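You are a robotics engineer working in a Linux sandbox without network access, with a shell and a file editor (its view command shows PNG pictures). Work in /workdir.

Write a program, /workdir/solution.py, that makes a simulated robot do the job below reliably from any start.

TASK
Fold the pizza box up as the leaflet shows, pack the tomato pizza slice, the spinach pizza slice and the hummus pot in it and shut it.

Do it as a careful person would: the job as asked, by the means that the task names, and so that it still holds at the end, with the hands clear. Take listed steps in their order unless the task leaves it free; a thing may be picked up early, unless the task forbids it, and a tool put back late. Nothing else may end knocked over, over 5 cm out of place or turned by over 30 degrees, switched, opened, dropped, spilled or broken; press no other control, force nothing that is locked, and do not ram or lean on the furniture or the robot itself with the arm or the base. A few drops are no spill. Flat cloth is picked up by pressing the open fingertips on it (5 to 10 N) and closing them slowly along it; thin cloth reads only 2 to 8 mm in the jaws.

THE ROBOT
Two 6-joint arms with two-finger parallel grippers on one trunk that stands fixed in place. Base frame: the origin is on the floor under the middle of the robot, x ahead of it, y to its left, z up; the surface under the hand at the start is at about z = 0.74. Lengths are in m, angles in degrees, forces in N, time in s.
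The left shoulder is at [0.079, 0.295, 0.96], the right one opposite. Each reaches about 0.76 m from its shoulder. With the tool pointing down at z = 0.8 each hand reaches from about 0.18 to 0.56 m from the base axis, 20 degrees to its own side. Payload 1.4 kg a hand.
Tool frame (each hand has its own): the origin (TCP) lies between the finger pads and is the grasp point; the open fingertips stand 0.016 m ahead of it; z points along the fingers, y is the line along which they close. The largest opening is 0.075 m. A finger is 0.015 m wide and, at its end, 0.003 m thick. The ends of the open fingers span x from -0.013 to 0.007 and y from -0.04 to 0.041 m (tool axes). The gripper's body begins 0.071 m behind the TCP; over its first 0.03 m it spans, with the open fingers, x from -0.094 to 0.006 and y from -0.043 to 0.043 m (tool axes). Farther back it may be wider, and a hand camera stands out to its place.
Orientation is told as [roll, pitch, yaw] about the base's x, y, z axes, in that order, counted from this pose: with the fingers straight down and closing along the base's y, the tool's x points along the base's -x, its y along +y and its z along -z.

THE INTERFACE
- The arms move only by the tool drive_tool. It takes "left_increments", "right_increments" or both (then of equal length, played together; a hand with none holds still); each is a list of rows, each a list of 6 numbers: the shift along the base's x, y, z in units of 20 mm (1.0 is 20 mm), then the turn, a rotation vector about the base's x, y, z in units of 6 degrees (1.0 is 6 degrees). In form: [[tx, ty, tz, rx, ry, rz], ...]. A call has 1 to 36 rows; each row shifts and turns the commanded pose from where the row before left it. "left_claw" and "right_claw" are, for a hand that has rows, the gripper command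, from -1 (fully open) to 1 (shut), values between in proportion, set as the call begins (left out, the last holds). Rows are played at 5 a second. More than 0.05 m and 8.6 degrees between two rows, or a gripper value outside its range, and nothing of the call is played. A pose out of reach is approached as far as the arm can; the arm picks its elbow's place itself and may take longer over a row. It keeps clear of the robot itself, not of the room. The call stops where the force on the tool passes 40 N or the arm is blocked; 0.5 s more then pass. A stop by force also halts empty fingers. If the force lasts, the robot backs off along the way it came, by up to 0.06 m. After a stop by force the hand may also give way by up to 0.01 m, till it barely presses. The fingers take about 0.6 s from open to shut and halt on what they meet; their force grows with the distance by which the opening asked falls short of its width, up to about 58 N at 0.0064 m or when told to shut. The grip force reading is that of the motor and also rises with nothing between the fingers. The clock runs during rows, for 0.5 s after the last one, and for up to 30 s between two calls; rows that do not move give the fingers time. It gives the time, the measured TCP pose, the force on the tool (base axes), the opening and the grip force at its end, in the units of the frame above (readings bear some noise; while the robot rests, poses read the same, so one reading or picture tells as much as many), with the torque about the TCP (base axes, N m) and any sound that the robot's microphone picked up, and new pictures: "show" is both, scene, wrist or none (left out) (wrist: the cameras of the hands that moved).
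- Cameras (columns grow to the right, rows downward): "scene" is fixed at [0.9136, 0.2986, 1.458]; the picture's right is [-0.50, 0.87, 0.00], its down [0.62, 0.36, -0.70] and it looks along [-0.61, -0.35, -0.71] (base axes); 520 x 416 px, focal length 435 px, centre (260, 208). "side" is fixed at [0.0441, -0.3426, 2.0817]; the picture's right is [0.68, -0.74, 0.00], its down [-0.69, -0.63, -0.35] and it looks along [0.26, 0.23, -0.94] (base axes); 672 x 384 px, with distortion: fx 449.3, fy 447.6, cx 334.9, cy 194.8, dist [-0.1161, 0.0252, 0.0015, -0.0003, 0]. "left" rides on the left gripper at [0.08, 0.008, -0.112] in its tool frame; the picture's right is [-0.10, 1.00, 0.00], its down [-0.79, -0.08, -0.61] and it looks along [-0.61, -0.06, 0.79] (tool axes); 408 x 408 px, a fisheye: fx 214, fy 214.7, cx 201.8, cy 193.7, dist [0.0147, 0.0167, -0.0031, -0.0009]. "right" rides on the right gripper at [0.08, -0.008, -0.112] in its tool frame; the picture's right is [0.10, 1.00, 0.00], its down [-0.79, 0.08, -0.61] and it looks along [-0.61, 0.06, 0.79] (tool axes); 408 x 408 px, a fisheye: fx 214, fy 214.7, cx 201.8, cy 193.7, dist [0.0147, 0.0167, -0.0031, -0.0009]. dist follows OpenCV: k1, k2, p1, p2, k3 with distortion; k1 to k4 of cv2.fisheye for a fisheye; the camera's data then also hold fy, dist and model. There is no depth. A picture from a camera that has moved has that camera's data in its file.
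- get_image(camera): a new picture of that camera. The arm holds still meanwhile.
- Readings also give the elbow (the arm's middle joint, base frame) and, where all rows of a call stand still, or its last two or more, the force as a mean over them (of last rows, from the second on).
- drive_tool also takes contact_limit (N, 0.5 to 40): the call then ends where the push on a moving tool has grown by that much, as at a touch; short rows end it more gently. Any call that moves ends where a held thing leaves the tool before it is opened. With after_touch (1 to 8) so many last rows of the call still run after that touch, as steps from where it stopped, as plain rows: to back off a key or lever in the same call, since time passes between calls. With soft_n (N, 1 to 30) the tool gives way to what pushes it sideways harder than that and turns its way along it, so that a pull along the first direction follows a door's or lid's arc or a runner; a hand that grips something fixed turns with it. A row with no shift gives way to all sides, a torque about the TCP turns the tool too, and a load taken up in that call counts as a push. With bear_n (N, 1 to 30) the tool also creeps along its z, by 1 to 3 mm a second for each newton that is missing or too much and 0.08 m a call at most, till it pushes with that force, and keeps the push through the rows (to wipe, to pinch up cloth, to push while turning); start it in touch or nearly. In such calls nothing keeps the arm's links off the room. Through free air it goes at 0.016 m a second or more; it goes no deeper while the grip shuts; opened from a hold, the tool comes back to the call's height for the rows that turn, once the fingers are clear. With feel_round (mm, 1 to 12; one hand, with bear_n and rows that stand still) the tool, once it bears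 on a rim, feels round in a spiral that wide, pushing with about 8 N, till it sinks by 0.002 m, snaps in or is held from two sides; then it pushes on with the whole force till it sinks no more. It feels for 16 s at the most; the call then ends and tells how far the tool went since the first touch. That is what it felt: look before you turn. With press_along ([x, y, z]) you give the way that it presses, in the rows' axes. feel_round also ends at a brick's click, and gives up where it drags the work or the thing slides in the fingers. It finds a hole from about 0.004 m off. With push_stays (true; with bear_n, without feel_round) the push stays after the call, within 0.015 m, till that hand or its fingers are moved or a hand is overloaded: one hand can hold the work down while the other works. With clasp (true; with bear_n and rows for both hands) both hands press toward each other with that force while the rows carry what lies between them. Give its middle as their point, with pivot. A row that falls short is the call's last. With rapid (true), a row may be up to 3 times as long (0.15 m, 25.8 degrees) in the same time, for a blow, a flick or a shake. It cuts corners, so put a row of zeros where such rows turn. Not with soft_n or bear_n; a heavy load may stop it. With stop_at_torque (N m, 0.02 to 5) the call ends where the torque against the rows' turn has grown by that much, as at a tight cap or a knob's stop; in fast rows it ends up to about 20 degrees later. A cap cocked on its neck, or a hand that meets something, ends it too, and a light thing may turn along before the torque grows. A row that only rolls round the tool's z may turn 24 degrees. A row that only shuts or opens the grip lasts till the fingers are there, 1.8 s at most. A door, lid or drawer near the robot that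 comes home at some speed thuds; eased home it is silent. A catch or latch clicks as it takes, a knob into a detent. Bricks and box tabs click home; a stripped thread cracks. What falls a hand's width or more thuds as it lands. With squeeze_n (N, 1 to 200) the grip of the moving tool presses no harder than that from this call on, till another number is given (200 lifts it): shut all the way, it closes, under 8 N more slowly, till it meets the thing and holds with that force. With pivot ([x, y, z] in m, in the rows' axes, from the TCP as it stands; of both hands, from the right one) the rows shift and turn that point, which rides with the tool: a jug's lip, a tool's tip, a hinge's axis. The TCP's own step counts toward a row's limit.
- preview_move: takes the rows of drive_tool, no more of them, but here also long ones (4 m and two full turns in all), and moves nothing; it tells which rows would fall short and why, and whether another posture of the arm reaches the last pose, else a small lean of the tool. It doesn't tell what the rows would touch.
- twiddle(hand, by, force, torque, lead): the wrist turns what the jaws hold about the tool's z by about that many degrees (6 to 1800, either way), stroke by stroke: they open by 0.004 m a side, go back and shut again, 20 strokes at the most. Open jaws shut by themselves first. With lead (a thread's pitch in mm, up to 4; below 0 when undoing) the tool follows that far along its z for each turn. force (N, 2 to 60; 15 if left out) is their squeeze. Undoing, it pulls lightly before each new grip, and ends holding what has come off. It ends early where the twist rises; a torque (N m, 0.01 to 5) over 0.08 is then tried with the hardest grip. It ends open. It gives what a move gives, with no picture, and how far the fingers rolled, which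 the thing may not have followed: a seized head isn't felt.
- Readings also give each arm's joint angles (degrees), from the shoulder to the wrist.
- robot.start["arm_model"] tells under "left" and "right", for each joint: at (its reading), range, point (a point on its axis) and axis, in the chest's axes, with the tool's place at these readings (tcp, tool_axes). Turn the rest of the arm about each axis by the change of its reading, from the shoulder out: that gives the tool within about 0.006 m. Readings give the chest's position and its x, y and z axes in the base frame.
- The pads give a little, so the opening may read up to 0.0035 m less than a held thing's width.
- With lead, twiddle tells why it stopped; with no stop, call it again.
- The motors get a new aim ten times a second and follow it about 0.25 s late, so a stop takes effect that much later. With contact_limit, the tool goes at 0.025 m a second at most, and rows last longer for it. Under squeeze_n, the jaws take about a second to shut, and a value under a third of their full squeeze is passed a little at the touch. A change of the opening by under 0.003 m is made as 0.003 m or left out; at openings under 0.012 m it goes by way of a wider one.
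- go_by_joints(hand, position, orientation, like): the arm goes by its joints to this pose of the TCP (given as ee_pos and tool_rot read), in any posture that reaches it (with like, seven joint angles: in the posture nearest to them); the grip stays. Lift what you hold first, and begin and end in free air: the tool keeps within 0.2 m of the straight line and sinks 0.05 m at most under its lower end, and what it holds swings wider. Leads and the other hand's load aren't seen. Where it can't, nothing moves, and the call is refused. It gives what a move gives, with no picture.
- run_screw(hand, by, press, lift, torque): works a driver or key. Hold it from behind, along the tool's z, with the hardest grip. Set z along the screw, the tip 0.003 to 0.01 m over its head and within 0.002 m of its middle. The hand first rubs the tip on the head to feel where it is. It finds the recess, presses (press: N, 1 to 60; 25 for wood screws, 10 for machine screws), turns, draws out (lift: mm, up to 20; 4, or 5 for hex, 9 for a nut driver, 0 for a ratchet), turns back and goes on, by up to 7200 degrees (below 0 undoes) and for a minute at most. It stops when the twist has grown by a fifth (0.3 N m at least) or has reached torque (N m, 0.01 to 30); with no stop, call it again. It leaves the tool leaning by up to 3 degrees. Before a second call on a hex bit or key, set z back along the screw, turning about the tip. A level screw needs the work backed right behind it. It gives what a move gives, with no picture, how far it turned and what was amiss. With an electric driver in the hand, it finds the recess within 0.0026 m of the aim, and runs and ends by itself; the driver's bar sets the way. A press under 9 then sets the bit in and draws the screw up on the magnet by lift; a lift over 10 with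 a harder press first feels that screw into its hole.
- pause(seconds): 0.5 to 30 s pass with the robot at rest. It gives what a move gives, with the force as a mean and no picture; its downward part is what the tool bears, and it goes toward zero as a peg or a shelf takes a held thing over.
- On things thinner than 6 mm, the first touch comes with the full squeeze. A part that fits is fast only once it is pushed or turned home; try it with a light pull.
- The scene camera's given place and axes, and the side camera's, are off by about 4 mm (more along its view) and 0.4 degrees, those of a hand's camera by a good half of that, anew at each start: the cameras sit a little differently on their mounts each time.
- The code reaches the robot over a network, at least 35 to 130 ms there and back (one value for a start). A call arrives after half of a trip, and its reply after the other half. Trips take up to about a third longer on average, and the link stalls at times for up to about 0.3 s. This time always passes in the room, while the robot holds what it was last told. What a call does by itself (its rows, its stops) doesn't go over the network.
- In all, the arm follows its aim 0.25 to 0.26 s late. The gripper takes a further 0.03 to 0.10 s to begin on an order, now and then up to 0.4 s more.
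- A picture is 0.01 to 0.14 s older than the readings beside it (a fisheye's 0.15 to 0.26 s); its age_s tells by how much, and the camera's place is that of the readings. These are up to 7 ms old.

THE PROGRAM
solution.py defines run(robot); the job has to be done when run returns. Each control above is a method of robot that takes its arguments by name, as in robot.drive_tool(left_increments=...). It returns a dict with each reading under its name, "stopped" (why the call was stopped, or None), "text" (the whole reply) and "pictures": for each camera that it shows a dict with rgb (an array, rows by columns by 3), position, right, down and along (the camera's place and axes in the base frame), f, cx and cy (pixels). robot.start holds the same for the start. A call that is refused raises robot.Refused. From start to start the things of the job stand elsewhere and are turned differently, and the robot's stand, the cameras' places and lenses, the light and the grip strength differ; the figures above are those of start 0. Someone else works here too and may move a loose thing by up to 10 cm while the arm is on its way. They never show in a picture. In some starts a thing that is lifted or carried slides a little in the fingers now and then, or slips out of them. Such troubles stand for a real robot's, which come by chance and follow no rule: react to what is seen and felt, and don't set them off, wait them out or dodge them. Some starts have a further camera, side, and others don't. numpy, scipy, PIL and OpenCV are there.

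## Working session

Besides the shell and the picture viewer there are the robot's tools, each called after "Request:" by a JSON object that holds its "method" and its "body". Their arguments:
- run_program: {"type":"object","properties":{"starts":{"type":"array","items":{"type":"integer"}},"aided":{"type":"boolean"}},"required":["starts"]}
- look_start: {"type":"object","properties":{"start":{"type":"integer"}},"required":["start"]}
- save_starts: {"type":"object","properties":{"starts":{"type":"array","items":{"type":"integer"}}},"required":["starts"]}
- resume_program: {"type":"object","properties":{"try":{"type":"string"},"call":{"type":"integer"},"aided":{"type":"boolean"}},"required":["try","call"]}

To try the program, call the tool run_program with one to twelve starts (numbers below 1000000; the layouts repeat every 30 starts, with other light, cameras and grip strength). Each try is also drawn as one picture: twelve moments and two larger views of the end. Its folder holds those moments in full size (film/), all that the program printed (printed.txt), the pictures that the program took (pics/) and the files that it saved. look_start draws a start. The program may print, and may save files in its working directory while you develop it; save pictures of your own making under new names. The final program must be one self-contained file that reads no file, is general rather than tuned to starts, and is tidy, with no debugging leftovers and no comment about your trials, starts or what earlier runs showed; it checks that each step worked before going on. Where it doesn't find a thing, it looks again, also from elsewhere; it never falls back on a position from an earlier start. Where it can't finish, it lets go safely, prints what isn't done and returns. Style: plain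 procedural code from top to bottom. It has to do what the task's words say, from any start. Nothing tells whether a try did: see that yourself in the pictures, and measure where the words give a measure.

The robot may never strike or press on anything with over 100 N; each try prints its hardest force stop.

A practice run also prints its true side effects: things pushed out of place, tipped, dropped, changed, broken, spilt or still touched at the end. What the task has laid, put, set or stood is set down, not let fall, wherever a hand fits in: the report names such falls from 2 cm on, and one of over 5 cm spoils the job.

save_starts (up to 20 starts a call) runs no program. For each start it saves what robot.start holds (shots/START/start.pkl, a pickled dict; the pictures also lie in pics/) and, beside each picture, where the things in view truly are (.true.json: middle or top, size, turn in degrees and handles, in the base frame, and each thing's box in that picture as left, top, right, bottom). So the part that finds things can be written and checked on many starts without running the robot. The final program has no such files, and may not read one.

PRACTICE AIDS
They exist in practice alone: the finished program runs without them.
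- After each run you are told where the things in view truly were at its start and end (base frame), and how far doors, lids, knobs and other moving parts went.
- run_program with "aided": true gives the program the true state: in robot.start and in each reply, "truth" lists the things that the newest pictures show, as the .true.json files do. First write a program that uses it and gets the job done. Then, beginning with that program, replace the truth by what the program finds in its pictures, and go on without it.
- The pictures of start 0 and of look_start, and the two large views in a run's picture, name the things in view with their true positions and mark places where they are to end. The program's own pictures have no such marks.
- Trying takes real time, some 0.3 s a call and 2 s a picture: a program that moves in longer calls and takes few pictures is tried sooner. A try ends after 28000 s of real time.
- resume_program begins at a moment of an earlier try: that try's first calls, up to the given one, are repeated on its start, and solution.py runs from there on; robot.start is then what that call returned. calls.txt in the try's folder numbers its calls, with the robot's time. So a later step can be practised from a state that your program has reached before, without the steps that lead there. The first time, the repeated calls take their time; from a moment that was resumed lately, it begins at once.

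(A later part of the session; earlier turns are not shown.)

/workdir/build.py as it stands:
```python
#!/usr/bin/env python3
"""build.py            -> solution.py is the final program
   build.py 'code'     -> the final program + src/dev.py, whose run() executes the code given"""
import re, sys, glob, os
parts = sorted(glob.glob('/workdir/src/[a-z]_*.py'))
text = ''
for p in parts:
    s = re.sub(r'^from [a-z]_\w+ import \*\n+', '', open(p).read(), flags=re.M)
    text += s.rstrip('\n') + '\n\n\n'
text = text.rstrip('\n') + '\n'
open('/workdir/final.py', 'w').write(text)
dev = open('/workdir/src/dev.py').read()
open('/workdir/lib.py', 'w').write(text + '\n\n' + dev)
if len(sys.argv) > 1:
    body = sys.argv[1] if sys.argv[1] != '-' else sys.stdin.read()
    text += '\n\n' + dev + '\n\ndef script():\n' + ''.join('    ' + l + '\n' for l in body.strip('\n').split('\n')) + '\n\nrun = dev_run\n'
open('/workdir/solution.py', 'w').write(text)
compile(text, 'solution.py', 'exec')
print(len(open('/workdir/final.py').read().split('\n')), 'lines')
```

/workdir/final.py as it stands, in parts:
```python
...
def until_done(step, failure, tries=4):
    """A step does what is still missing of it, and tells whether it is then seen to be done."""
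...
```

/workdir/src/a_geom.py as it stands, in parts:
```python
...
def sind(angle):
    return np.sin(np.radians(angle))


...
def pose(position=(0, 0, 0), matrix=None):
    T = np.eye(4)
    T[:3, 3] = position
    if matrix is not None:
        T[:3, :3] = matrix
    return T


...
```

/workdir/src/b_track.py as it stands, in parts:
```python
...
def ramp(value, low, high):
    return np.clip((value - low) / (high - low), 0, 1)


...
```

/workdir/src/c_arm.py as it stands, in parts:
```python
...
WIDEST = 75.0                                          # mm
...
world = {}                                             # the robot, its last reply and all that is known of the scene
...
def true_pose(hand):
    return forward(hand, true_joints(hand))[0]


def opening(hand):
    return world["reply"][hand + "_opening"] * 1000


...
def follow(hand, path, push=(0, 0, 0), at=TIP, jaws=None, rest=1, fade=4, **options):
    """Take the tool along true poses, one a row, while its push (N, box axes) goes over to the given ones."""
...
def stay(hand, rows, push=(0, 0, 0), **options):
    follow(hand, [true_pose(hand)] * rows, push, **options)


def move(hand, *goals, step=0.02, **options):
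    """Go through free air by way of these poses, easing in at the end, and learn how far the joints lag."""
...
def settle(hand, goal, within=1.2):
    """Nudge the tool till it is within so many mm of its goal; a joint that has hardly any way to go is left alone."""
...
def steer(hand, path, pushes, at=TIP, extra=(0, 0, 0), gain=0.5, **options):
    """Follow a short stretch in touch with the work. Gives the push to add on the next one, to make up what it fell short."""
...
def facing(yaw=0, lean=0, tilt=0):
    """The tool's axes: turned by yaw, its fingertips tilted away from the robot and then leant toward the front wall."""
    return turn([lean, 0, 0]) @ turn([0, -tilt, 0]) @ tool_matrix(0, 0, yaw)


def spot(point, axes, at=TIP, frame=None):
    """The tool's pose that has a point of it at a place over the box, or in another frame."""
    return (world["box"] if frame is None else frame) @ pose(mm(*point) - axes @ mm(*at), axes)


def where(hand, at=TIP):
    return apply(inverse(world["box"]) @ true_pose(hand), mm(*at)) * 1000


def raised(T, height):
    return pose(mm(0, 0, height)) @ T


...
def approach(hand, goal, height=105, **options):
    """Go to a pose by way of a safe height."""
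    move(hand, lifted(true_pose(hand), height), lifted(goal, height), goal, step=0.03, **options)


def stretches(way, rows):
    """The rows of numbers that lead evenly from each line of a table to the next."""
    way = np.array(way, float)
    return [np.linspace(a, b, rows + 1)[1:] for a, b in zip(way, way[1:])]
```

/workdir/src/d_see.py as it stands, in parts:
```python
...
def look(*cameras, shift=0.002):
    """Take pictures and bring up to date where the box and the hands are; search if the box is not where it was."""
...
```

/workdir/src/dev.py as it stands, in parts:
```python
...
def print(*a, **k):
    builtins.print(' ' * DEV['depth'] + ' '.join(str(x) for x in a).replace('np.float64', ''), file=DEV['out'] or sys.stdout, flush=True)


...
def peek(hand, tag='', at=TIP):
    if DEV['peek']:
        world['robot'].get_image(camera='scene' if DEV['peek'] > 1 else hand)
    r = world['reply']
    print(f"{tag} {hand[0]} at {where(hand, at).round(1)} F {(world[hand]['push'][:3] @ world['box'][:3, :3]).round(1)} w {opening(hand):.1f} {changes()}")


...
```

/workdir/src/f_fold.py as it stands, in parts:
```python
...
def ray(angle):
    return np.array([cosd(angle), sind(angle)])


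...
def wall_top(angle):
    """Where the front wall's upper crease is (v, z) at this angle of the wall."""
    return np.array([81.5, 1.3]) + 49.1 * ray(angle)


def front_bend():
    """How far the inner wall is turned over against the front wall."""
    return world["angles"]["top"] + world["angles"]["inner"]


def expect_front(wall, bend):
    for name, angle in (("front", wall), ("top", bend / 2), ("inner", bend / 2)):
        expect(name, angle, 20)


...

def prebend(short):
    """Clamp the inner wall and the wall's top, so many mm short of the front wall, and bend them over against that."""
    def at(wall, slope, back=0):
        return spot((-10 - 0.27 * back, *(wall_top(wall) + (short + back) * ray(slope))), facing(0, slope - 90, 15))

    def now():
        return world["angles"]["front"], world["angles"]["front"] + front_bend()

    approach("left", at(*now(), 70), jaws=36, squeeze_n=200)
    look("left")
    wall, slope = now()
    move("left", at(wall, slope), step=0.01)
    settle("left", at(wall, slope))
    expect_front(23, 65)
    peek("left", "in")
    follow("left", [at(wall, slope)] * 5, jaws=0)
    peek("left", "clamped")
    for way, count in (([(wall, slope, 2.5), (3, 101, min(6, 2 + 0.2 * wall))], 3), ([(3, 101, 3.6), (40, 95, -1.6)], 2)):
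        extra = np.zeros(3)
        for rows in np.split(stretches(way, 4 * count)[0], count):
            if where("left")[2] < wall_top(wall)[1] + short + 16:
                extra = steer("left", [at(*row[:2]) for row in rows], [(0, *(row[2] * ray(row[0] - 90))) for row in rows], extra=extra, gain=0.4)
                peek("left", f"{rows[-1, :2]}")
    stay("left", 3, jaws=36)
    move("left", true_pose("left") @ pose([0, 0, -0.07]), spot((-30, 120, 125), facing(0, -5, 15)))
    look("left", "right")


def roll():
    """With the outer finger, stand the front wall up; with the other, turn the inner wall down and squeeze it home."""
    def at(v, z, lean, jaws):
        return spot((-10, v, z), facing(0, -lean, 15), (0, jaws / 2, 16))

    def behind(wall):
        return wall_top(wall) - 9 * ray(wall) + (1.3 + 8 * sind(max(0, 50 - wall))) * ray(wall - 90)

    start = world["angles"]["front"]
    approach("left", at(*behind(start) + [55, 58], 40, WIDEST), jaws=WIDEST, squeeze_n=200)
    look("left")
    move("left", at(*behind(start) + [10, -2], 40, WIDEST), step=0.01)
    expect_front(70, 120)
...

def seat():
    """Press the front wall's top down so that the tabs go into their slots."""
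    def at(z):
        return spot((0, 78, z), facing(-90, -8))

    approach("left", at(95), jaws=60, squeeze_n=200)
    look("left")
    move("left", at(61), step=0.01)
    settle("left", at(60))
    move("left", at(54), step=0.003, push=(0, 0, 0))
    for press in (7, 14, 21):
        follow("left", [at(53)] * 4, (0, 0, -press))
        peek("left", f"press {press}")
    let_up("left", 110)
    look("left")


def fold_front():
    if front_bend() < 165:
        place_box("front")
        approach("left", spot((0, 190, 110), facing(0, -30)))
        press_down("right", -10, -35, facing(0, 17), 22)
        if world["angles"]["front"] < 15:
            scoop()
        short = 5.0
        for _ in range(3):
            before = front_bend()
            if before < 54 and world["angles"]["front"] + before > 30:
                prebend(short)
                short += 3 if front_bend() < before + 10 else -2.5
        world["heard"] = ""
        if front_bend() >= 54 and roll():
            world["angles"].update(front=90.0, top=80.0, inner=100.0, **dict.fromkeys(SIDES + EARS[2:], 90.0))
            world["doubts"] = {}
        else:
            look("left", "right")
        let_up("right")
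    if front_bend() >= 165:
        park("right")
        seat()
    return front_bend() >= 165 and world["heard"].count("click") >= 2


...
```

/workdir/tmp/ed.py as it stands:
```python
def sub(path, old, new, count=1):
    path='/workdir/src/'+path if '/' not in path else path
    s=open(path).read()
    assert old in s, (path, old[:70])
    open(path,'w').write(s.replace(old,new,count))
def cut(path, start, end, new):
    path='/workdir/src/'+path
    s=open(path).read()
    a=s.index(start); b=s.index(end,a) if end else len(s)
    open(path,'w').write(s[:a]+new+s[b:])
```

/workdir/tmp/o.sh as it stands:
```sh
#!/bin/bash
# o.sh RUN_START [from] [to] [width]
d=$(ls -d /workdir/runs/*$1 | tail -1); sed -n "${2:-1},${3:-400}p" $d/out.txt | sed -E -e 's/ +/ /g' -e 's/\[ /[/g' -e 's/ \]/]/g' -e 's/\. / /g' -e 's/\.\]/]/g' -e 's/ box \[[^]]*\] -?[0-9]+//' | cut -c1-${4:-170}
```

```bash
cd /workdir && for n in 043 044 045 055 056; do echo == $n; tmp/o.sh ${n}_start28 | head -32 | sed -E 's/\[0\.3[0-9]+, -0\.1[0-9]+\] -17[0-9.]+//; s/ F \[[^]]*\]$//' | cut -c1-140; done
```

```text
== 043
beside [-6 117.6 31.7] {'ns': 89, 'nfe': 87, 'front': 52, 'top': 54, 'nbe': 82, 'inner': 15, 'fs': 87, 'fbe': 82, 'ffe': 85, 'fw': 13, 'nw':
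aim [103 36 40 75] [-4.3 102.2 39.9] {'nfe': 88, 'front': 65, 'ffe': 86}  w 75.1 g 0.0
aim [97 39 40 75] [-4.3 91.9 43.3] {'nfe': 89, 'front': 80, 'fs': 86, 'ffe': 88}  w 75.1 g 0.2
aim [90 42 40 75] [-4.3 86.1 44.9] {'front': 88, 'ffe': 90}  w 75.1 g 0.1
aim [82 42 40 75] [-4.5 83.5 45.1] {'nfe': 90, 'front': 90, 'top': 53, 'ffe': 93}  w 75.1 g 0.2
aim [83 42 40 50] [-4.5 83.2 44.6] {'nfe': 94}  w 50.2 g 1.5
aim [83 41 20 44] [-4.3 82.8 43.6] {'top': 66, 'inner': 18, 'ffe': 95}  w 44.7 g 1.4
aim [83 40 2 41] [-3.7 82.1 43.3] {'top': 80, 'inner': 26, 'fs': 88}  w 40.9 g 2.2
aim [83 30 0 36] [-3.9 82.8 26.6] {'ns': 90, 'nfe': 93, 'top': 98, 'inner': 35, 'fs': 90, 'ffe': 93}  w 36.2 g 1.7
aim [83 22 0 29] [-2.7 83.7 18] {'nfe': 91, 'inner': 52, 'ffe': 91}  w 29.3 g 3.1
aim [83 17 0 22] [-2.2 84.6 17.4] {'nfe': 90, 'front': 89, 'top': 96, 'inner': 62, 'ffe': 90}  w 22.9 g 10.5
saved straddled at call 430
closed [-2.9 86.4 18] {}  w 22.3 g 14.4
pressed [-2.4 86.1 16.4] {'top': 95, 'inner': 65}  w 21.7 g 20.8
opened [-1.7 88.9 17.8] {'front': 88, 'top': 92, 'inner': 56}  w 35.4 g 0.6
look rolled left 31 / 58 corr [0 0 0] tips [[-0.0, 58.1, 103.4], [-0.1, 93.5, 102.6]] {'nfe': 88, 'front': 52, 'top': 56, 'inner': 37, 'fs':
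saved rolled at call 439
== 044

closed 20 [-2.9 74 18.8] {'ns': 90, 'nfe': 90, 'front': 89, 'top': 95, 'nbe': 82, 'inner': 65, 'fs': 90, 'fbe': 82, 'ffe': 90, 'fw': 13, 'nw

closed 28 [-3.8 74.2 18.8] {'top': 87, 'inner': 75}  w 20.3 g 23.5

closed 36 [-3.9 79.2 19] {'front': 90, 'top': 73, 'inner': 107, 'fs': 89}  w 9.3 g 28.4
pressed [-3.7 80 17.2] {}  w 9.0 g 17.9
opened [-4.2 80.6 16.2] {'top': 77, 'inner': 102}  w 35.1 g 0.0
look rolled left 37 / 60 corr [0 0 0] tips [[-3.1, 65.0, 97.7], [-3.1, 100.1, 98.0]] {} [0.393, -0.132, 0.741] -172.0 0 F [-0.7, 0.4, -2.4] 
saved rolled at call 443
== 045
[]
above [-3.8 76.8 59.8] {'ns': 90, 'nfe': 90, 'front': 90, 'top': 78, 'nbe': 82, 'inner': 101, 'fs': 89, 'fbe': 82, 'ffe': 90, 'fw': 13, 'nw'
['heard: click, click']
press 5 [-3.4 77.3 54.8] ['heard: click, click'] {'top': 80, 'inner': 98}  w 0.0 g 43.1
[]
press 10 [-3.4 77.7 53.7] {}  w 0.0 g 43.0
[]
press 15 [-2.6 78.3 52.5] {'top': 84, 'inner': 95}  w 0.0 g 42.5
[]
press 20 [-3.5 77.9 51] {'top': 90, 'inner': 90}  w 0.0 g 43.0
[]
press 25 [-3.9 79 48.2] {'top': 94, 'inner': 85, 'fs': 90}  w 0.0 g 43.7
[]
eased [-3.2 77.1 54.1] {}  w 0.0 g 43.2
look rolled left 24 / 50 corr [0 0 0] tips [[-3.5, 81.1, 106.0], [-3.5, 81.1, 106.0]] {} [0.393, -0.132, 0.741] -172.0 0 F [-9.7, 9.1, -1.1]
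[('pizza box wall top', {'name': 'pizza box wall top', 'centre': [0.382, -0.054, 0.79], 'moves': 'turns', 'axis': [0.99, 0.14, 0.0], 'pivot'
saved rolled at call 464
== 055
look right 141 / 179 corr [-3.4 1 -7] tips [[136.0, -216.6, 20.1], [83.2, -217.9, 22.7]] {'ns': 90, 'nfe': 90, 'front': 89, 'top': 93, 'nbe'
 pressed w 52.8 g 0.1
closed {'fw': 16} [0.38, -0.043] -173.0 w 38.3 g 9.2
gripped {} [0.38, -0.043] -173.0 w 38.0 g 16.0
 roll 12 {'fw': 28} [0.38, -0.043] -173.0 w 37.7 g 13.7
 roll 24 {'fw': 40} [0.38, -0.043] -173.0 w 37.1 g 14.4
 roll 36 {'fw': 52} [0.38, -0.043] -173.0 w 36.2 g 14.0
 roll 48 {'fw': 65} [0.38, -0.043] -172.0 w 35.7 g 14.5
rolled 48 {} [0.38, -0.043] -172.0 w 35.7 g 14.5
look right 143 / 204 corr [-1.3 0.3 -1.5] tips [[150.6, -218.1, 69.2], [75.8, -218.3, 72.0]] {'fw': 32} [0.38, -0.043, 0.742] -173.0 0 F [-1
look right 110 / 144 corr [3.7 1.2 5.5] tips [[-82.4, -220.1, 31.1], [-135.2, -219.8, 28.4]] {} [0.38, -0.043, 0.742] -173.0 0 F [0.5, 0.3, 
 pressed w 52.5 g 0.1
closed {} [0.38, -0.043] -172.0 w 38.3 g 9.2
gripped {} [0.38, -0.043] -172.0 w 38.3 g 15.8
 roll 12 {'nw': 24} [0.38, -0.043] -172.0 w 38.0 g 13.2
 roll 24 {'nw': 37} [0.38, -0.043] -172.0 w 37.4 g 15.6
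 roll 36 {'nw': 48} [0.38, -0.043] -172.0 w 37.1 g 12.5
 roll 48 {'nw': 60} [0.38, -0.043] -172.0 w 36.5 g 14.0
rolled 48 {} [0.38, -0.043] -172.0 w 36.5 g 14.0
stopped: None ['right hand out of reach, approached as far as the arm can: row 2 (row 2: joint 4 at its end (1 is at the shoulder); short by
== 056
look right 140 / 179 corr [-3.4 1 -7] tips [[135.9, -216.7, 20.1], [83.2, -217.9, 22.7]] {'ns': 90, 'nfe': 90, 'front': 89, 'top': 93, 'nbe'
gripped {'fw': 16} [0.38, -0.043] -173.0 w 38.0 g 16.1
rolled 42 {'fw': 59} [0.38, -0.043] -173.0 w 36.2 g 13.9
look right 130 / 193 corr [-1.2 -0.6 0.1] tips [[150.3, -219.5, 71.6], [75.2, -219.7, 74.1]] {'fw': 27} [0.38, -0.043, 0.742] -173.0 0 F [-1
look right 102 / 137 corr [3.8 1.8 4.4] tips [[-82.8, -219.3, 29.1], [-135.9, -219.1, 26.6]] {} [0.38, -0.043, 0.742] -173.0 0 F [-0.7, 0.5,
gripped {'nw': 13} [0.38, -0.043] -173.0 w 38.9 g 16.5
rolled 42 {'nw': 56} [0.38, -0.043] -173.0 w 36.5 g 15.0
look right 136 / 168 corr [-0.5 0.1 1.1] tips [[-71.7, -220.3, 75.7], [-146.1, -220.3, 72.5]] {'nw': 25} [0.38, -0.044, 0.742] -173.0 0 F [5
saved lifted at call 527
look left 162 / 190 corr [-0.1 4 -2.8] tips [[-0.4, -50.9, 89.5], [-0.4, -50.9, 89.5]] {} [0.38, -0.044, 0.742] -173.0 0 F [-7.4, 8.2, -0.2]
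look held left 101 / 116 corr [0.7 1.6 1] tips [[-0.9, -53.9, 6.0], [-0.9, -53.9, 6.0]] {} [0.38, -0.044, 0.741] -173.0 0 F [-0.4, -0.5, 17.
saved held at call 536
look right 117 / 135 corr [-0.2 -5.1 -6.6] tips [[129.3, -185.4, 70.6], [55.0, -185.4, 75.9]] {} [0.38, -0.044, 0.741] -173.0 0 F [-7.4, -2.
far wing touched, bias -1.9 at [36.9 0.3] lap 14.0 {} [0.38, -0.044] -173.0 w 74.8 g 2.2
50 at [25.3 14.1] x -0.0 F 3.8 {'fw': 52} [0.38, -0.044] -173.0 w 75.1 g 2.5
74 at [12 23] x 0.1 F 3.3 {'back': 2, 'fw': 72} [0.38, -0.044] -173.0 w 75.1 g 1.5
96 at [-1.1 22.5] x 0.3 F 5.5 {'back': 0, 'fw': 92} [0.38, -0.044] -173.0 w 75.1 g 2.0
122 at [-11.4 20.9] x 0.4 F 5.8 {'fw': 115} [0.38, -0.044] -173.0 w 75.1 g 1.8
148 at [-20.5 14.3] x 0.3 F 5.4 {'fw': 143} [0.38, -0.044] -173.0 w 74.8 g 0.7
168 at [-24.7 6.4] x 0.1 F 4.9 {'fw': 165} [0.38, -0.044] -173.0 w 74.8 g 0.0
look swept right 77 / 91 corr [2 1.2 0.5] tips [[103.1, -177.6, 93.0], [28.8, -178.6, 97.5]] {'fw': 98} [0.38, -0.044, 0.741] -173.0 0 F [0.
saved wing1 at call 570
look right 92 / 114 corr [2 1.3 3.4] tips [[-55.4, -178.7, 84.4], [-129.6, -178.9, 78.0]] {} [0.38, -0.044, 0.741] -173.0 0 F [5.2, 0.2, -0.
near wing touched, bias 0.5 at [37.4 1.8] lap 14.0 {} [0.38, -0.044] -173.0 w 75.1 g 2.1
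53 at [25.4 17.5] x -0.1 F 3.6 {'nw': 52} [0.38, -0.044] -173.0 w 75.1 g 1.6
70 at [15.4 24.2] x 0.5 F 3.7 {'nw': 66} [0.38, -0.043] -173.0 w 75.1 g 1.7
99 at [-3 26.8] x 0.2 F 4.6 {'nw': 94} [0.38, -0.043] -172.0 w 75.1 g 2.0
127 at [-16.2 24.1] x 0.1 F 4.6 {'nw': 122} [0.38, -0.043] -172.0 w 74.8 g 1.7
158 at [-28 12.9] x -0.1 F 4.1 {'nw': 158} [0.38, -0.043] -172.0 w 74.8 g 0.6
169 at [-29.6 6.9] x -0.0 F 3.9 {'nw': 172} [0.38, -0.043] -172.0 w 74.5 g 0.2
169 at [-29.6 7] x 0.5 F 4.5 {} [0.38, -0.043] -172.0 w 74.5 g 0.1
170 at [-29.7 6.7] x 1.0 F 5.0 {} [0.38, -0.043] -172.0 w 74.5 g 0.1
```

```bash
cd /workdir && cat > tmp/t.py <<'EOF'
import sys; sys.path.insert(0,'tmp')
from ed import *
cut('f_fold.py','def prebend(short):','def seat():','''def prebend(short):
    """Clamp the inner wall and the wall's top, so many mm short of the front wall, and bend them over against that."""
    def at(wall, slope, back=0):
        return spot((-10 - 0.27 * back, *(wall_top(wall) + (short + back) * ray(slope))), facing(0, slope - 90, 15))

    def now():
        return world["angles"]["front"], world["angles"]["front"] + front_bend()

    approach("left", at(*now(), 70), jaws=36, squeeze_n=200)
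    look("left")
    wall, slope = now()
    move("left", at(wall, slope), step=0.01)
    settle("left", at(wall, slope))
    expect_front(23, 70)
    peek("left", "in")
    follow("left", [at(wall, slope)] * 5, jaws=0)
    peek("left", "clamped")
    way = [(wall, slope, 2), (0.6 * wall, 0.6 * slope + 40, 6), (0.25 * wall, 100, 9), (2, 112, 11), (2, 117, 12), (12, 108, 3), (27, 98, -1)]
    for rows in stretches(way, 5):
        if where("left")[2] < wall_top(wall)[1] + short + 16:
            follow("left", [at(*row[:2]) for row in rows], [(0, *(row[2] * ray(row[0] - 90))) for row in rows])
            peek("left", f"{rows[-1, :2]}")
    stay("left", 3, jaws=36)
    move("left", true_pose("left") @ pose([0, 0, -0.07]), spot((-30, 120, 125), facing(0, -5, 15)))
    look("left", "right")


def roll():
    """With the outer finger, stand the front wall up; with the other, turn the inner wall down and squeeze it home."""
    def at(v, z, lean, jaws):
        return spot((-10, v, z), facing(0, -lean, 15), (0, jaws / 2, 16))

    def behind(wall):
        return wall_top(wall) - 11 * ray(wall) + (1.3 + 8 * sind(max(0, 50 - wall))) * ray(wall - 90)

    def astride(bend):
        """One fingertip behind the standing wall, the other on the inner wall: place, lean, opening and the push needed."""
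        v, z = wall_top(88) + 6.8 * ray(88 + min(0.72 * bend, 92)) + 33 * ray(88 + bend) + 1.3 * ray(bend)
        low, load = min(z, np.interp(bend, [60, 110], [38, 33])), ramp(bend - bent, 0, 55)
        return 85, low, np.degrees(np.arctan2(z - low, 85 - v)), np.hypot(z - low, 85 - v), 3.2 * load - 4.4, -6 * load

    start, bent = world["angles"]["front"], min(front_bend(), 85)
    first = astride(max(bent - 12, 50))
    approach("left", at(*behind(start) + [55, 58], 40, WIDEST), jaws=WIDEST, squeeze_n=200)
    look("left")
    move("left", at(*behind(start) + [10, -2], 40, WIDEST), step=0.01)
    expect_front(50, 95)
    way = [(*behind(start) + [10, -2], 40, WIDEST, 0, 0)]
    way += [(*behind(wall), np.interp(wall, [start, 88], [40, first[2]]), WIDEST, *ray(wall + 90) * np.interp(wall, [start, 75, 88], [0.5, 4, 4.4]))
            for wall in np.linspace(start, 88, 6)[1:]]
    way += [(*first[:3], jaws, *first[4:]) for jaws in np.linspace(WIDEST, first[3], 4)[1:]]
    way += [astride(bend) for bend in np.linspace(max(bent - 12, 50), 163, 9)[1:]]
    extra = np.zeros(3)
    for rows in stretches(way, 4):
        finger = (0, rows[-1, 3] / 2, 16)
        extra = steer("left", [at(*row[:4]) for row in rows], np.c_[np.zeros(4), rows[:, 4:]], finger, extra, 0.35, jaws=rows[-1, 3])
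        peek("left", f"{rows[-1, :4].round()}", finger)
        if where("left", finger)[2] > rows[-1, 1] + 16:
            break
    height = where("left")[2]
    for squeeze in (20, 28, 36, 46, 58):
        if height < 30 and opening("left") > 11:
            follow("left", [spot((-10, 76, height), facing(tilt=15))] * 6, jaws=0, squeeze_n=squeeze)
            peek("left", f"squeeze {squeeze}")
    home = height < 30 and 5 < opening("left") < 11
    stay("left", 4, jaws=36 if home else WIDEST, squeeze_n=200)
    move("left", raised(true_pose("left"), 75) @ pose([0, 0, -0.015]))
    return home


''')
sub('f_fold.py','''        short = 5.0
        for _ in range(3):
            before = front_bend()
            if before < 54 and''','''        short = 3.5
        for _ in range(3):
            before = front_bend()
            if before < 58 and''')
sub('f_fold.py','if front_bend() >= 54 and roll():','if front_bend() >= 50 and roll():')
EOF
python3 tmp/t.py && ./build.py - <<'EOF'
load('072_start14/04_fold_ears')
print(fold_front())
EOF
```

```text
1624 lines
```

Request:
{"method": "resume_program", "body": {"try": "072_start14", "call": 240, "aided": true}}

```text
start 14: the program ran to its end; ended at 625 s after 79 calls; force stops 0; side effects: none; picture: runs/075_start14/film.png
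truly, at the start (base frame, m): pizza box middle [0.429, -0.143, 0.741], turned 141.0 degrees; tomato pizza slice middle [0.331, 0.203, 0.748], turned 167.0 degrees; pizza box inside top [0.428, -0.145, 0.743], turned 141.0 degrees; spinach pizza slice middle [0.458, 0.129, 0.748], turned -101.0 degrees; hummus pot middle [0.589, 0.051, 0.75], turned 6.0 degrees; pizza box right back ear middle [0.272, -0.153, 0.741], turned to 0.0 degrees (shut 90.0, open 0.0); pan support middle [0.409, 0.244, 0.781], turned 90.0 degrees; pizza box back wall middle [0.363, -0.226, 0.741], turned to -0.0 degrees (shut 90.0, open 0.0); pizza box right front ear middle [0.406, 0.013, 0.741], turned to -0.0 degrees (shut 90.0, open 0.0); pizza box right lid wing middle [0.215, -0.241, 0.741], turned to 0.0 degrees (shut 90.0, open 0.0); pizza box right side middle [0.338, -0.071, 0.741], turned to 0.0 degrees (shut 90.0, open 0.0); pan support middle [0.453, 0.244, 0.781], turned 90.0 degrees; pizza box lid middle [0.299, -0.305, 0.741], turned to 0.0 degrees (shut 90.0, open 0.0); pan support middle [0.497, 0.244, 0.781], turned 90.0 degrees; drying block middle [0.475, 0.258, 0.752], turned -90.0 degrees; pizza box left back ear middle [0.453, -0.298, 0.741], turned to 0.0 degrees (shut 90.0, open 0.0)
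truly, at the end (base frame, m): pizza box middle [0.396, -0.157, 0.741], turned -167.0 degrees; tomato pizza slice middle [0.331, 0.203, 0.748], turned 167.0 degrees; pizza box inside top [0.397, -0.159, 0.743], turned -167.0 degrees; spinach pizza slice middle [0.458, 0.129, 0.748], turned -101.0 degrees; hummus pot middle [0.589, 0.051, 0.75], turned 6.0 degrees; pizza box wall top middle [0.378, -0.081, 0.792], turned to 70.2 degrees (shut 90.0, open 0.0); pizza box inner wall middle [0.379, -0.085, 0.769], turned to 107.4 degrees (shut 90.0, open 0.0); pizza box front wall middle [0.378, -0.078, 0.766], turned to 89.7 degrees (shut 90.0, open 0.0); pizza box right front ear middle [0.318, -0.095, 0.766], turned to 89.6 degrees (shut 90.0, open 0.0); pizza box left front ear middle [0.439, -0.067, 0.766], turned to 89.6 degrees (shut 90.0, open 0.0); pizza box right side middle [0.307, -0.178, 0.766], turned to 90.3 degrees (shut 90.0, open 0.0); pizza box left side middle [0.485, -0.137, 0.766], turned to 90.3 degrees (shut 90.0, open 0.0); pizza box right back ear middle [0.352, -0.251, 0.766], turned to 83.4 degrees (shut 90.0, open 0.0); pizza box left back ear middle [0.477, -0.223, 0.766], turned to 81.2 degrees (shut 90.0, open 0.0); pizza box back wall middle [0.42, -0.261, 0.742], turned to 0.1 degrees (shut 90.0, open 0.0); pizza box right lid wing middle [0.34, -0.386, 0.742], turned to 0.0 degrees (shut 90.0, open 0.0)
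truly, parts that move: pizza box right back ear turns from 90 (shut) to 0 (open) degrees: 0 at the start, 0 to 83.6 on the way, 83.4 at the end; pizza box back wall turns from 90 (shut) to 0 (open) degrees: -0 at the start, -0 to 0.2 on the way, 0.1 at the end; pizza box right front ear turns from 90 (shut) to 0 (open) degrees: -0 at the start, -0 to 94.6 on the way, 89.6 at the end; pizza box right lid wing turns from 90 (shut) to 0 (open) degrees: 0 at the start, 0 to 0 on the way, 0 at the end; pizza box right side turns from 90 (shut) to 0 (open) degrees: 0 at the start, 0 to 90.3 on the way, 90.3 at the end; pizza box lid turns from 90 (shut) to 0 (open) degrees: 0 at the start, -0.2 to 0.1 on the way, -0.2 at the end; pizza box left back ear turns from 90 (shut) to 0 (open) degrees: 0 at the start, 0 to 81.3 on the way, 81.2 at the end; pizza box inner wall turns from 90 (shut) to 0 (open) degrees: 10 at the start, 9.9 to 109.5 on the way, 107.4 at the end
```

```bash
cd /workdir && tmp/o.sh _start14 6 80 140
```

```text
 look#2 left,right 0.88 corr [-3 -3 1] [2 1 1] err [-7 7] -1.5 {ns: 87, front: 37, fs: 85, top: 3, inner: 21} OFF {top: 12/3, inner: 14/21}
 > prebend 
 look#3 left 0.89 corr [0 0 1] err [-7 6] -1.3 OFF {top: 11/3, inner: 12/21}
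 in l at [-10 124 33.7] F [0 0 0] w 36.0 
 clamped l at [-10.1 122.5 35.1] F [0 0 0] w 2.6 {top: 16, inner: 10}
 [21.7 75.9] l at [-10 129.6 23.2] F [0 2.2 -5.6] w 2.6 {front: 19, top: 46}
 [9.1 100] l at [-8.5 130.3 19] F [-0 1.4 -8.9] w 3.5 {front: 10, top: 67, inner: 25}
 [2 112] l at [-7.8 128.6 15.8] F [0 0.4 -11] w 3.5 {front: 3, top: 81, inner: 30}
 [2 117] l at [-7.1 127.6 14.2] F [0 0.4 -12] w 3.5 {front: 0, top: 87}
 [12 108] l at [-7.2 128.9 17.4] F [-0 0.6 -2.9] w 3.5 {front: 4, top: 81, inner: 26}
 [27 98] l at [-7.9 127 29.4] F [-0 -0.5 0.9] w 2.6 {front: 20, top: 67, inner: 13}
 look#4 left,right 0.90 corr [-2 -0 -3] [0 0 1] err [-6 6] -1.6 {front: 22, top: 46, inner: 18} OFF {top: 32/46, inner: 32/18}
 > roll 
 look#5 left 0.89 corr [2 1 2] err [-8 5] -1.1 OFF {top: 33/46, inner: 32/18}
 [114 21 43 75] l at [-9.3 116.7 21.6] F [0.1 -1.4 0.4] w 74.8 {front: 30}
 [108 29 45 75] l at [-8.4 107.8 29.7] F [0 -2.4 0.7] w 74.8 {front: 45}
 [101 34 48 75] l at [-9 103.7 31.7] F [-0.1 -3.6 0.8] w 74.8 {front: 53, ffe: 83}
 [93 38 51 75] l at [-9.4 95 36.7] F [-0 -5.2 0.1] w 75.1 {nfe: 87, front: 71, ffe: 86}
 [84 39 53 75] l at [-8.9 85.2 39.2] F [-0 -5.9 -1] w 74.8 {nfe: 90, front: 89, ffe: 92}
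 [85 38 53 67] l at [-9.8 83.8 40] F [-0 -6 -1.3] w 67.3 {nfe: 92}
 [85 38 53 59] l at [-10.3 83.5 39.8] F [0 -6 -1.4] w 58.3 
 [85 38 53 50] l at [-11.3 83 39.2] F [0.1 -5.7 -1.2] w 50.8 
 [85 37 43 49] l at [-11.2 81.8 40.3] F [0.2 -5.5 -1.6] w 50.5 {inner: 20, ffe: 94}
 [85 36 34 48] l at [-10.7 82.4 39.1] F [0.3 -4.7 -3.4] w 47.8 {top: 56, inner: 24}
 [85 35 25 45] l at [-9.8 82.7 36.1] F [0.3 -3.8 -4.9] w 44.9 {nfe: 95, top: 67, inner: 31}
 [85 33 16 42] l at [-9.2 82.2 32.2] F [0.2 -2.7 -6.1] w 42.0 {fs: 88, top: 77, inner: 40}
 [85 33 4 38] l at [-8.6 82 28.5] F [0.1 -1.8 -6.6] w 36.5 {ns: 90, fs: 90, top: 95}
 [85 29 0 34] l at [-8.4 80.8 28.4] F [-0 -1.6 -6.5] w 32.8 {nfe: 92, top: 98, inner: 44, ffe: 92}
 [85 23 0 28] l at [-7.8 80.8 23.2] F [-0.1 -1.4 -6.3] w 26.4 {inner: 57}
 [85 20 0 21] l at [-7.5 79.7 22.7] F [-0.2 -1.2 -6.5] w 22.3 {nfe: 90, top: 94, inner: 66, ffe: 90}
 squeeze 20 l at [-7.6 69.9 23.1] F [0 0 0] w 21.7 {top: 92, inner: 69}
 squeeze 28 l at [-8.2 72.6 23] F [0 0 0] w 16.5 {top: 77, inner: 92}
 squeeze 36 l at [-8.4 75.6 23.3] F [0 0 0] w 8.7 {top: 71, inner: 110}
 > seat 
 look#6 left 0.88 corr [-2 0 -9] err [-6 5] -1.1 OFF {top: 79/70, inner: 100/108}
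 press 7 l at [-1 77 54.8] F [0 0 -7] w 59.7 
 press 14 l at [-1.5 77 54.1] F [0 0 -14] w 59.7 {inner: 108}
 press 21 l at [-2 76.6 53.6] F [0 0 -21] w 59.7 
 look#7 left 0.88 corr [2 -1 -2] err [-5 3] -1.3 OFF {top: 79/70, inner: 100/107}
saved 01_fold_front at call 319 t 624.5
False
end: call 319 t 624.5 real 118 s cpu 6 s
```

```bash
cd /workdir && cat > tmp/t.py <<'EOF'
import sys; sys.path.insert(0,'tmp')
from ed import *
sub('f_fold.py','extra = steer("left", [at(*row[:4]) for row in rows], np.c_[np.zeros(4), rows[:, 4:]], finger, extra, 0.35, jaws=rows[-1, 3])',
 'extra = 0.7 * steer("left", [at(*row[:4]) for row in rows], np.c_[np.zeros(4), rows[:, 4:]], finger, extra, 0.35, jaws=rows[-1, 3])')
sub('f_fold.py','''    home = height < 30 and 5 < opening("left") < 11
''','''    home = height < 30 and 5 < opening("left") < 11
    for squeeze in (26, 20, 15, 11) * home:
        follow("left", [spot((-10, 77, where("left")[2]), facing(tilt=15))] * 5, (0, 0, -13), jaws=0, squeeze_n=squeeze)
        peek("left", f"ease {squeeze}")
''')
EOF
python3 tmp/t.py && sed -i 's/for squeeze in (26, 20, 15, 11) \* home:/for squeeze in (26, 20, 15, 11) if home else ():/' src/f_fold.py && ./build.py - <<'EOF'
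load('072_start14/04_fold_ears')
print(fold_front())
for step in (raise_lid_parts, stand_back):
    until_done(step, step.__name__, 2)
EOF
```

```text
1627 lines
```

Request:
{"method": "resume_program", "body": {"try": "072_start14", "call": 240, "aided": true}}

```text
start 14: the program ran to its end; ended at 935 s after 244 calls; force stops 0; side effects: none; picture: runs/076_start14/film.png
truly, at the start (base frame, m): pizza box middle [0.429, -0.143, 0.741], turned 141.0 degrees; tomato pizza slice middle [0.331, 0.203, 0.748], turned 167.0 degrees; pizza box inside top [0.428, -0.145, 0.743], turned 141.0 degrees; spinach pizza slice middle [0.458, 0.129, 0.748], turned -101.0 degrees; hummus pot middle [0.589, 0.051, 0.75], turned 6.0 degrees; pizza box right back ear middle [0.272, -0.153, 0.741], turned to 0.0 degrees (shut 90.0, open 0.0); pan support middle [0.409, 0.244, 0.781], turned 90.0 degrees; pizza box back wall middle [0.363, -0.226, 0.741], turned to -0.0 degrees (shut 90.0, open 0.0); pizza box right front ear middle [0.406, 0.013, 0.741], turned to -0.0 degrees (shut 90.0, open 0.0); pizza box right lid wing middle [0.215, -0.241, 0.741], turned to 0.0 degrees (shut 90.0, open 0.0); pizza box right side middle [0.338, -0.071, 0.741], turned to 0.0 degrees (shut 90.0, open 0.0); pan support middle [0.453, 0.244, 0.781], turned 90.0 degrees; pizza box lid middle [0.299, -0.305, 0.741], turned to 0.0 degrees (shut 90.0, open 0.0); pan support middle [0.497, 0.244, 0.781], turned 90.0 degrees; drying block middle [0.475, 0.258, 0.752], turned -90.0 degrees; pizza box left back ear middle [0.453, -0.298, 0.741], turned to 0.0 degrees (shut 90.0, open 0.0)
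truly, at the end (base frame, m): pizza box middle [0.391, -0.055, 0.741], turned -172.0 degrees; tomato pizza slice middle [0.331, 0.203, 0.748], turned 167.0 degrees; pizza box inside top [0.392, -0.056, 0.743], turned -172.0 degrees; spinach pizza slice middle [0.458, 0.129, 0.748], turned -101.0 degrees; hummus pot middle [0.589, 0.051, 0.75], turned 6.0 degrees; pizza box inner wall middle [0.379, 0.035, 0.798], turned to 42.9 degrees (shut 90.0, open 0.0); pizza box lid flap middle [0.423, -0.292, 0.89], turned to 45.5 degrees (shut 90.0, open 0.0); pizza box right side middle [0.299, -0.067, 0.766], turned to 87.0 degrees (shut 90.0, open 0.0); pizza box left side middle [0.484, -0.042, 0.766], turned to 85.6 degrees (shut 90.0, open 0.0); pizza box right back ear middle [0.337, -0.144, 0.767], turned to 83.6 degrees (shut 90.0, open 0.0); pizza box left back ear middle [0.468, -0.127, 0.768], turned to 81.3 degrees (shut 90.0, open 0.0); pizza box right front ear middle [0.318, 0.017, 0.768], turned to 84.7 degrees (shut 90.0, open 0.0); pizza box back wall middle [0.405, -0.154, 0.757], turned to 39.3 degrees (shut 90.0, open 0.0); pizza box wall top middle [0.376, 0.056, 0.782], turned to 57.1 degrees (shut 90.0, open 0.0); pizza box left front ear middle [0.444, 0.035, 0.768], turned to 83.6 degrees (shut 90.0, open 0.0); pizza box front wall middle [0.378, 0.042, 0.76], turned to 50.1 degrees (shut 90.0, open 0.0)
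truly, parts that move: pizza box right back ear turns from 90 (shut) to 0 (open) degrees: 0 at the start, 0 to 90 on the way, 83.6 at the end; pizza box back wall turns from 90 (shut) to 0 (open) degrees: -0 at the start, -0.1 to 90.5 on the way, 39.3 at the end; pizza box right front ear turns from 90 (shut) to 0 (open) degrees: -0 at the start, -0 to 94.6 on the way, 84.7 at the end; pizza box right lid wing turns from 90 (shut) to 0 (open) degrees: 0 at the start, 0 to 158.2 on the way, 88.8 at the end; pizza box right side turns from 90 (shut) to 0 (open) degrees: 0 at the start, 0 to 90.4 on the way, 87 at the end; pizza box lid turns from 90 (shut) to 0 (open) degrees: 0 at the start, -0.2 to 10.1 on the way, 2 at the end; pizza box left back ear turns from 90 (shut) to 0 (open) degrees: 0 at the start, 0 to 90 on the way, 81.3 at the end; pizza box inner wall turns from 90 (shut) to 0 (open) degrees: 10 at the start, 4.7 to 79.3 on the way, 42.9 at the end
```

```bash
cd /workdir && tmp/o.sh _start14 22 130 140
```

```text
 [101 34 45 75] l at [-10.2 105.2 30.7] F [-0 -2.9 1.6] w 75.1 {front: 48}
 [93 38 46 75] l at [-10.8 97.1 34.8] F [0 -4.4 0.9] w 75.1 {nfe: 86, front: 66, fs: 83, ffe: 85}
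 [84 39 48 75] l at [-10.5 86.5 38] F [0.1 -5.1 -0.2] w 75.1 {nfe: 89, front: 86, ffe: 91}
 [85 38 48 66] l at [-10.5 84.1 39.4] F [0.1 -5 -0.4] w 67.3 {nfe: 93, front: 91, ffe: 96}
 [85 38 48 58] l at [-10.8 83.5 39.4] F [0.2 -4.8 -0.3] w 58.6 
 [85 38 48 49] l at [-10.8 83.1 38.8] F [0.1 -4.3 -0] w 49.9 
 [85 37 39 48] l at [-10.4 82.4 39.3] F [0.1 -4.2 -0.3] w 49.9 
 [85 36 31 47] l at [-10.2 82.8 39.4] F [0.2 -3.7 -2.2] w 47.0 {top: 62, inner: 21}
 [85 34 22 44] l at [-9.3 83 35.3] F [0.1 -2.8 -3.4] w 44.1 {fs: 87, top: 75, inner: 27}
 [85 33 13 41] l at [-8.8 82.5 31] F [-0 -1.8 -4.2] w 41.2 {top: 88, inner: 32, ffe: 93}
 [85 33 2 37] l at [-8.5 81.9 29.5] F [-0.2 -0.9 -5.1] w 36.5 {ns: 90, fs: 90, top: 97, inner: 38}
 [85 28 0 33] l at [-8.8 80.5 27.3] F [-0.2 -0.7 -5.3] w 33.1 {inner: 44, ffe: 91}
 [85 23 0 27] l at [-7.9 81.6 27] F [-0.2 -0.8 -5.9] w 25.5 {nfe: 90, inner: 54}
 [85 20 0 21] l at [-7.6 80.2 26.8] F [-0.1 -0.9 -6.6] w 22.0 {inner: 60}
 squeeze 20 l at [-7.8 71 27] F [0 0 0] w 20.9 {inner: 62}
 squeeze 28 l at [-7.9 71.2 27] F [0 0 0] w 20.3 {top: 94, inner: 66}
 squeeze 36 l at [-7.9 71.3 27] F [0 0 0] w 20.0 {top: 92, inner: 68}
 squeeze 46 l at [-8.3 71.4 27.1] F [0 0 0] w 18.6 {top: 86, inner: 76}
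 squeeze 58 l at [-8.6 71.8 26.9] F [0 0 0] w 18.0 {top: 84, inner: 79}
 look#6 left,right 0.89 corr [-0 0 -6] [1 -0 -1] err [-5 7] -1.3 {nfe: 88, front: 52, top: 57, inner: 43, ffe: 88} OFF {nfe: 83/88, top: 49/
saved 01_fold_front at call 312 t 608.1
False
> raise_lid_parts 
 station lid 0.380 -0.050 6 cost 0, here 205
 > carry_box 
 look#7 right 0.90 corr [-0 0 -1] err [-6 9] -1.4 OFF {nfe: 83/88, top: 48/57, inner: 50/43, ffe: 81/88}
 look#8 right 0.85 corr [-1 -1 -0] err [-10 7] -1.0 OFF {top: 48/57, inner: 50/43, ffe: 81/88}
 > first_lift far wing -220
 look#9 right 0.84 corr [-3 1 0] err [-7 7] -0.4 OFF {top: 49/57, inner: 51/43, ffe: 81/88}
 > first_lift near wing -220
 look#10 right 0.81 corr [1 1 0] err [-9 6] -0.7 {fw: 16} OFF {top: 49/57, inner: 51/43, ffe: 81/88}
 > first_lift flap 0
 look#11 right 0.73 corr [-1 -1 -1] err [-8 6] -0.5 {nw: 17} OFF {top: 49/57, inner: 51/43, ffe: 81/88}
 > press_down left 0 -58 23
 look#12 left 0.80 corr [-1 -2 0] err [-7 4] -0.7 {flap: 16} OFF {top: 49/57, inner: 51/43, ffe: 81/88}
 > sweep far wing -187 165
 look#13 right 0.87 corr [1 -2 -0] err [-7 4] -0.6 OFF {top: 49/57, inner: 51/43, ffe: 81/88}
 23 x 0.7 r at [122.1 -187.5 6] F [-4.1 0 0.4] w 75.1 {fw: 25}
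 31 x 0.8 r at [119.9 -187 11] F [-4.2 -0 0.8] w 75.1 {fw: 31}
 40 x 0.7 r at [117.3 -187.3 17.2] F [-4.3 0 1.3] w 75.1 {back: 2, fw: 37}
 47 x 0.8 r at [114.3 -187.1 21.5] F [-4.3 0 0.6] w 75.1 {fw: 42}
 53 x 0.9 r at [110.9 -187.2 24] F [-4.4 0 0.1] w 75.1 {fw: 47}
 59 x 1.1 r at [107.5 -187.2 26.5] F [-4.2 0 0.4] w 75.1 {fw: 52}
 69 x 0.9 r at [100.2 -188.1 29.1] F [-4.3 0 0.3] w 75.1 {fw: 64}
 81 x 0.6 r at [92 -188.6 31.3] F [-4 -0 0.1] w 75.1 {fw: 76}
 100 x -0.1 r at [80.8 -189.4 30.9] F [-4.8 0 -0.9] w 75.1 {back: 0, fw: 93}
 107 x 0.0 r at [76.9 -189.3 30.3] F [-3.6 -0 -2.1] w 75.1 {fw: 100}
 111 x 0.4 r at [75.3 -189.5 29.9] F [-3.3 -0 -2.7] w 75.1 {fw: 102}
 123 x 0.1 r at [68.8 -189.2 27.9] F [-3.4 -0 -3] w 75.1 {fw: 116}
 127 x 0.5 r at [67 -189.5 26.8] F [-2.2 0 -3.7] w 75.1 {fw: 120}
 137 x 0.3 r at [62.3 -189.5 23.7] F [-2.1 -0 -4.1] w 75.1 {fw: 130}
 146 x 0.3 r at [58.5 -189.6 20.6] F [-1.1 -0 -4.4] w 75.1 {fw: 140}
 161 x -0.1 r at [54 -189.5 13.4] F [-0.1 -0 -4.5] w 75.1 {fw: 154}
 163 x -0.0 r at [54 -189.5 11.9] F [0.9 -0 -4] w 74.8 {fw: 157}
 look#14 right 0.87 corr [2 1 -1] err [-7 5] -0.1 {fw: 87} OFF {top: 49/57, inner: 51/43, ffe: 81/87}
 > sweep near wing -187 165
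 look#15 right 0.87 corr [1 -1 0] err [-7 6] -0.2 OFF {top: 49/57, inner: 51/43, ffe: 81/87}
 28 x 0.6 r at [-124.2 -188.7 9.2] F [4.2 0 0.5] w 75.1 {nw: 26}
 38 x 0.4 r at [-121.7 -189.9 16.1] F [4.1 -0 0.9] w 75.1 {nw: 33}
 43 x 0.6 r at [-119.7 -188.3 19.8] F [4.1 0 0.6] w 75.1 {back: 2, nw: 36}
 47 x 1.0 r at [-118.4 -189.5 22] F [4.3 0 0.3] w 75.1 {nw: 39}
 51 x 1.3 r at [-116.6 -189.7 24.3] F [4.6 -0 0.2] w 75.1 
 55 x 1.6 r at [-114.5 -189.1 26.5] F [4.6 0 0.6] w 75.1 {nw: 44}
 58 x 1.9 r at [-112 -189.8 27.1] F [4.8 0 0.5] w 75.1 {nw: 47}
 63 x 2.1 r at [-107.7 -189.4 27] F [5 0 0.5] w 75.1 {nw: 54}
 80 x 1.4 r at [-96.5 -191.2 31] F [5.2 0 0.3] w 75.1 {back: 0, nw: 72}
 104 x 0.2 r at [-81.6 -191.2 32.1] F [5.4 -0 -1.1] w 75.1 {nw: 96}
 115 x 0.1 r at [-75.5 -191.1 31.2] F [3.2 0 -3] w 75.1 {nw: 105}
 120 x 0.3 r at [-74 -190.4 27.7] F [2.2 -0 -3.7] w 75.1 {nw: 109}
 126 x 0.5 r at [-71.7 -190.4 25.5] F [2.9 -0 -3.5] w 75.1 {nw: 115}
 138 x 0.3 r at [-66.6 -190.5 22.4] F [2.8 0 -3.8] w 75.1 {nw: 128}
 146 x 0.3 r at [-63.1 -188.7 19.4] F [1.6 0 -4.2] w 75.1 {nw: 137}
 157 x 0.1 r at [-59 -189.9 15.1] F [0.7 -0 -4.4] w 75.1 {nw: 149}
 160 x 0.2 r at [-58 -187.4 13.3] F [-0.2 -0 -4.3] w 75.1 {nw: 154}
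 164 x 0.1 r at [-57.2 -188.9 11.2] F [-0.5 -0 -4.3] w 74.8 {nw: 158}
 look#16 right 0.92 corr [-2 -0 -0] err [-6 5] -1.3 {nw: 89} OFF {top: 49/57, inner: 51/43, ffe: 81/87}
 > sweep flap 0 100
 look#17 right 0.90 corr [-0 2 1] err [-5 4] -1.3 OFF {top: 49/57, inner: 51/43, ffe: 81/87}
 29 x 0.4 r at [1.5 -316.6 10.6] F [0 4.2 0.8] w 75.1 {flap: 24}
 42 x 0.1 r at [1.7 -314.1 20.1] F [-0 4.3 1.3] w 75.1 {lid: 2, flap: 29}
 50 x 0.2 r at [1.7 -310.9 25.7] F [0 4.3 0.5] w 75.1 {flap: 34}
 56 x 0.4 r at [1.7 -306.9 28] F [-0 4.3 0.1] w 75.1 {flap: 44}
 63 x 0.5 r at [1.3 -301.4 30] F [-0 4.3 0.1] w 75.1 {flap: 55}
 75 x 0.2 r at [1.3 -292.9 32.4] F [0 4.2 0.1] w 75.1 {flap: 71}
 88 x -0.1 r at [0.5 -283.3 31.3] F [0 3.8 0] w 75.1 {lid: 0, flap: 86}
 100 x -0.5 r at [0.7 -276.3 31.5] F [-0 4.7 -1.3] w 75.1 {flap: 99}
 look#18 right 0.92 corr [0 -1 -1] err [-5 5] -1.3 {flap: 49} OFF {top: 49/57, inner: 51/43, ffe: 81/87}
saved 02_raise_lid_parts at call 459 t 881.1
> stand_back 
 > press_down left 0 -10 18
 look#19 left 0.90 corr [2 1 3] err [-6 4] -1.4 OFF {top: 49/57, inner: 53/43, ffe: 81/87}
 > raise_back 
 look#20 right 0.91 corr [-0 -0 -1] err [-6 3] -1.0 OFF {top: 49/57, inner: 53/43, ffe: 81/87}
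 pinched r at [-27.2 -285.2 16.3] F [0 0 0] w 2.3 {flap: 74}
 [20 8] r at [-19.4 -272 72] F [0 -3.6 1.9] w 2.3 {back: 13, lid: 9, flap: 60}
 [45 -2] r at [-18.1 -224 146] F [0 -2.2 3.5] w 2.3 {back: 37, ns: 88, flap: 45, fs: 88, ffe: 85}
 [70 -12] r at [-16.9 -149.1 191.4] F [0 -0.4 4.1] w 2.3 {nbe: 86, back: 61, nfe: 85, fbe: 86, flap: 31, front: 50}
 [97 -22] r at [-19.2 -52.5 202.6] F [-0 1.7 3.8] w 2.3 {nbe: 90, back: 90, fbe: 90, flap: 14}
 [97 -22] r at [-19 -52.9 203] F [-0 1.7 3.8] w 2.3 
 [70 -28] r at [-18.1 -148.4 192.6] F [-0 -0.7 1.9] w 2.3 {nbe: 87, back: 66, lid: 4, fbe: 86, flap: 47}
 [48 -52] r at [-20.3 -214.4 149.6] F [-0 -2.1 0.8] w 2.3 {nbe: 84, back: 45, fbe: 82, flap: 92}
 [48 -25] r at [-17.8 -214.3 154.1] F [-0 -1 0.4] w 2.3 {flap: 66}
 [48 -5] r at [-17.1 -216.1 154.8] F [0 0 0] w 2.3 {lid: 2, flap: 47, fs: 86}
 look#21 right 0.89 corr [-2 -1 0] err [-5 5] -1.0 {back: 39} OFF {fs: 90/86, top: 49/57, inner: 53/43}
saved 03_stand_back at call 484 t 934.7
end: call 484 t 934.7 real 341 s cpu 12 s
```

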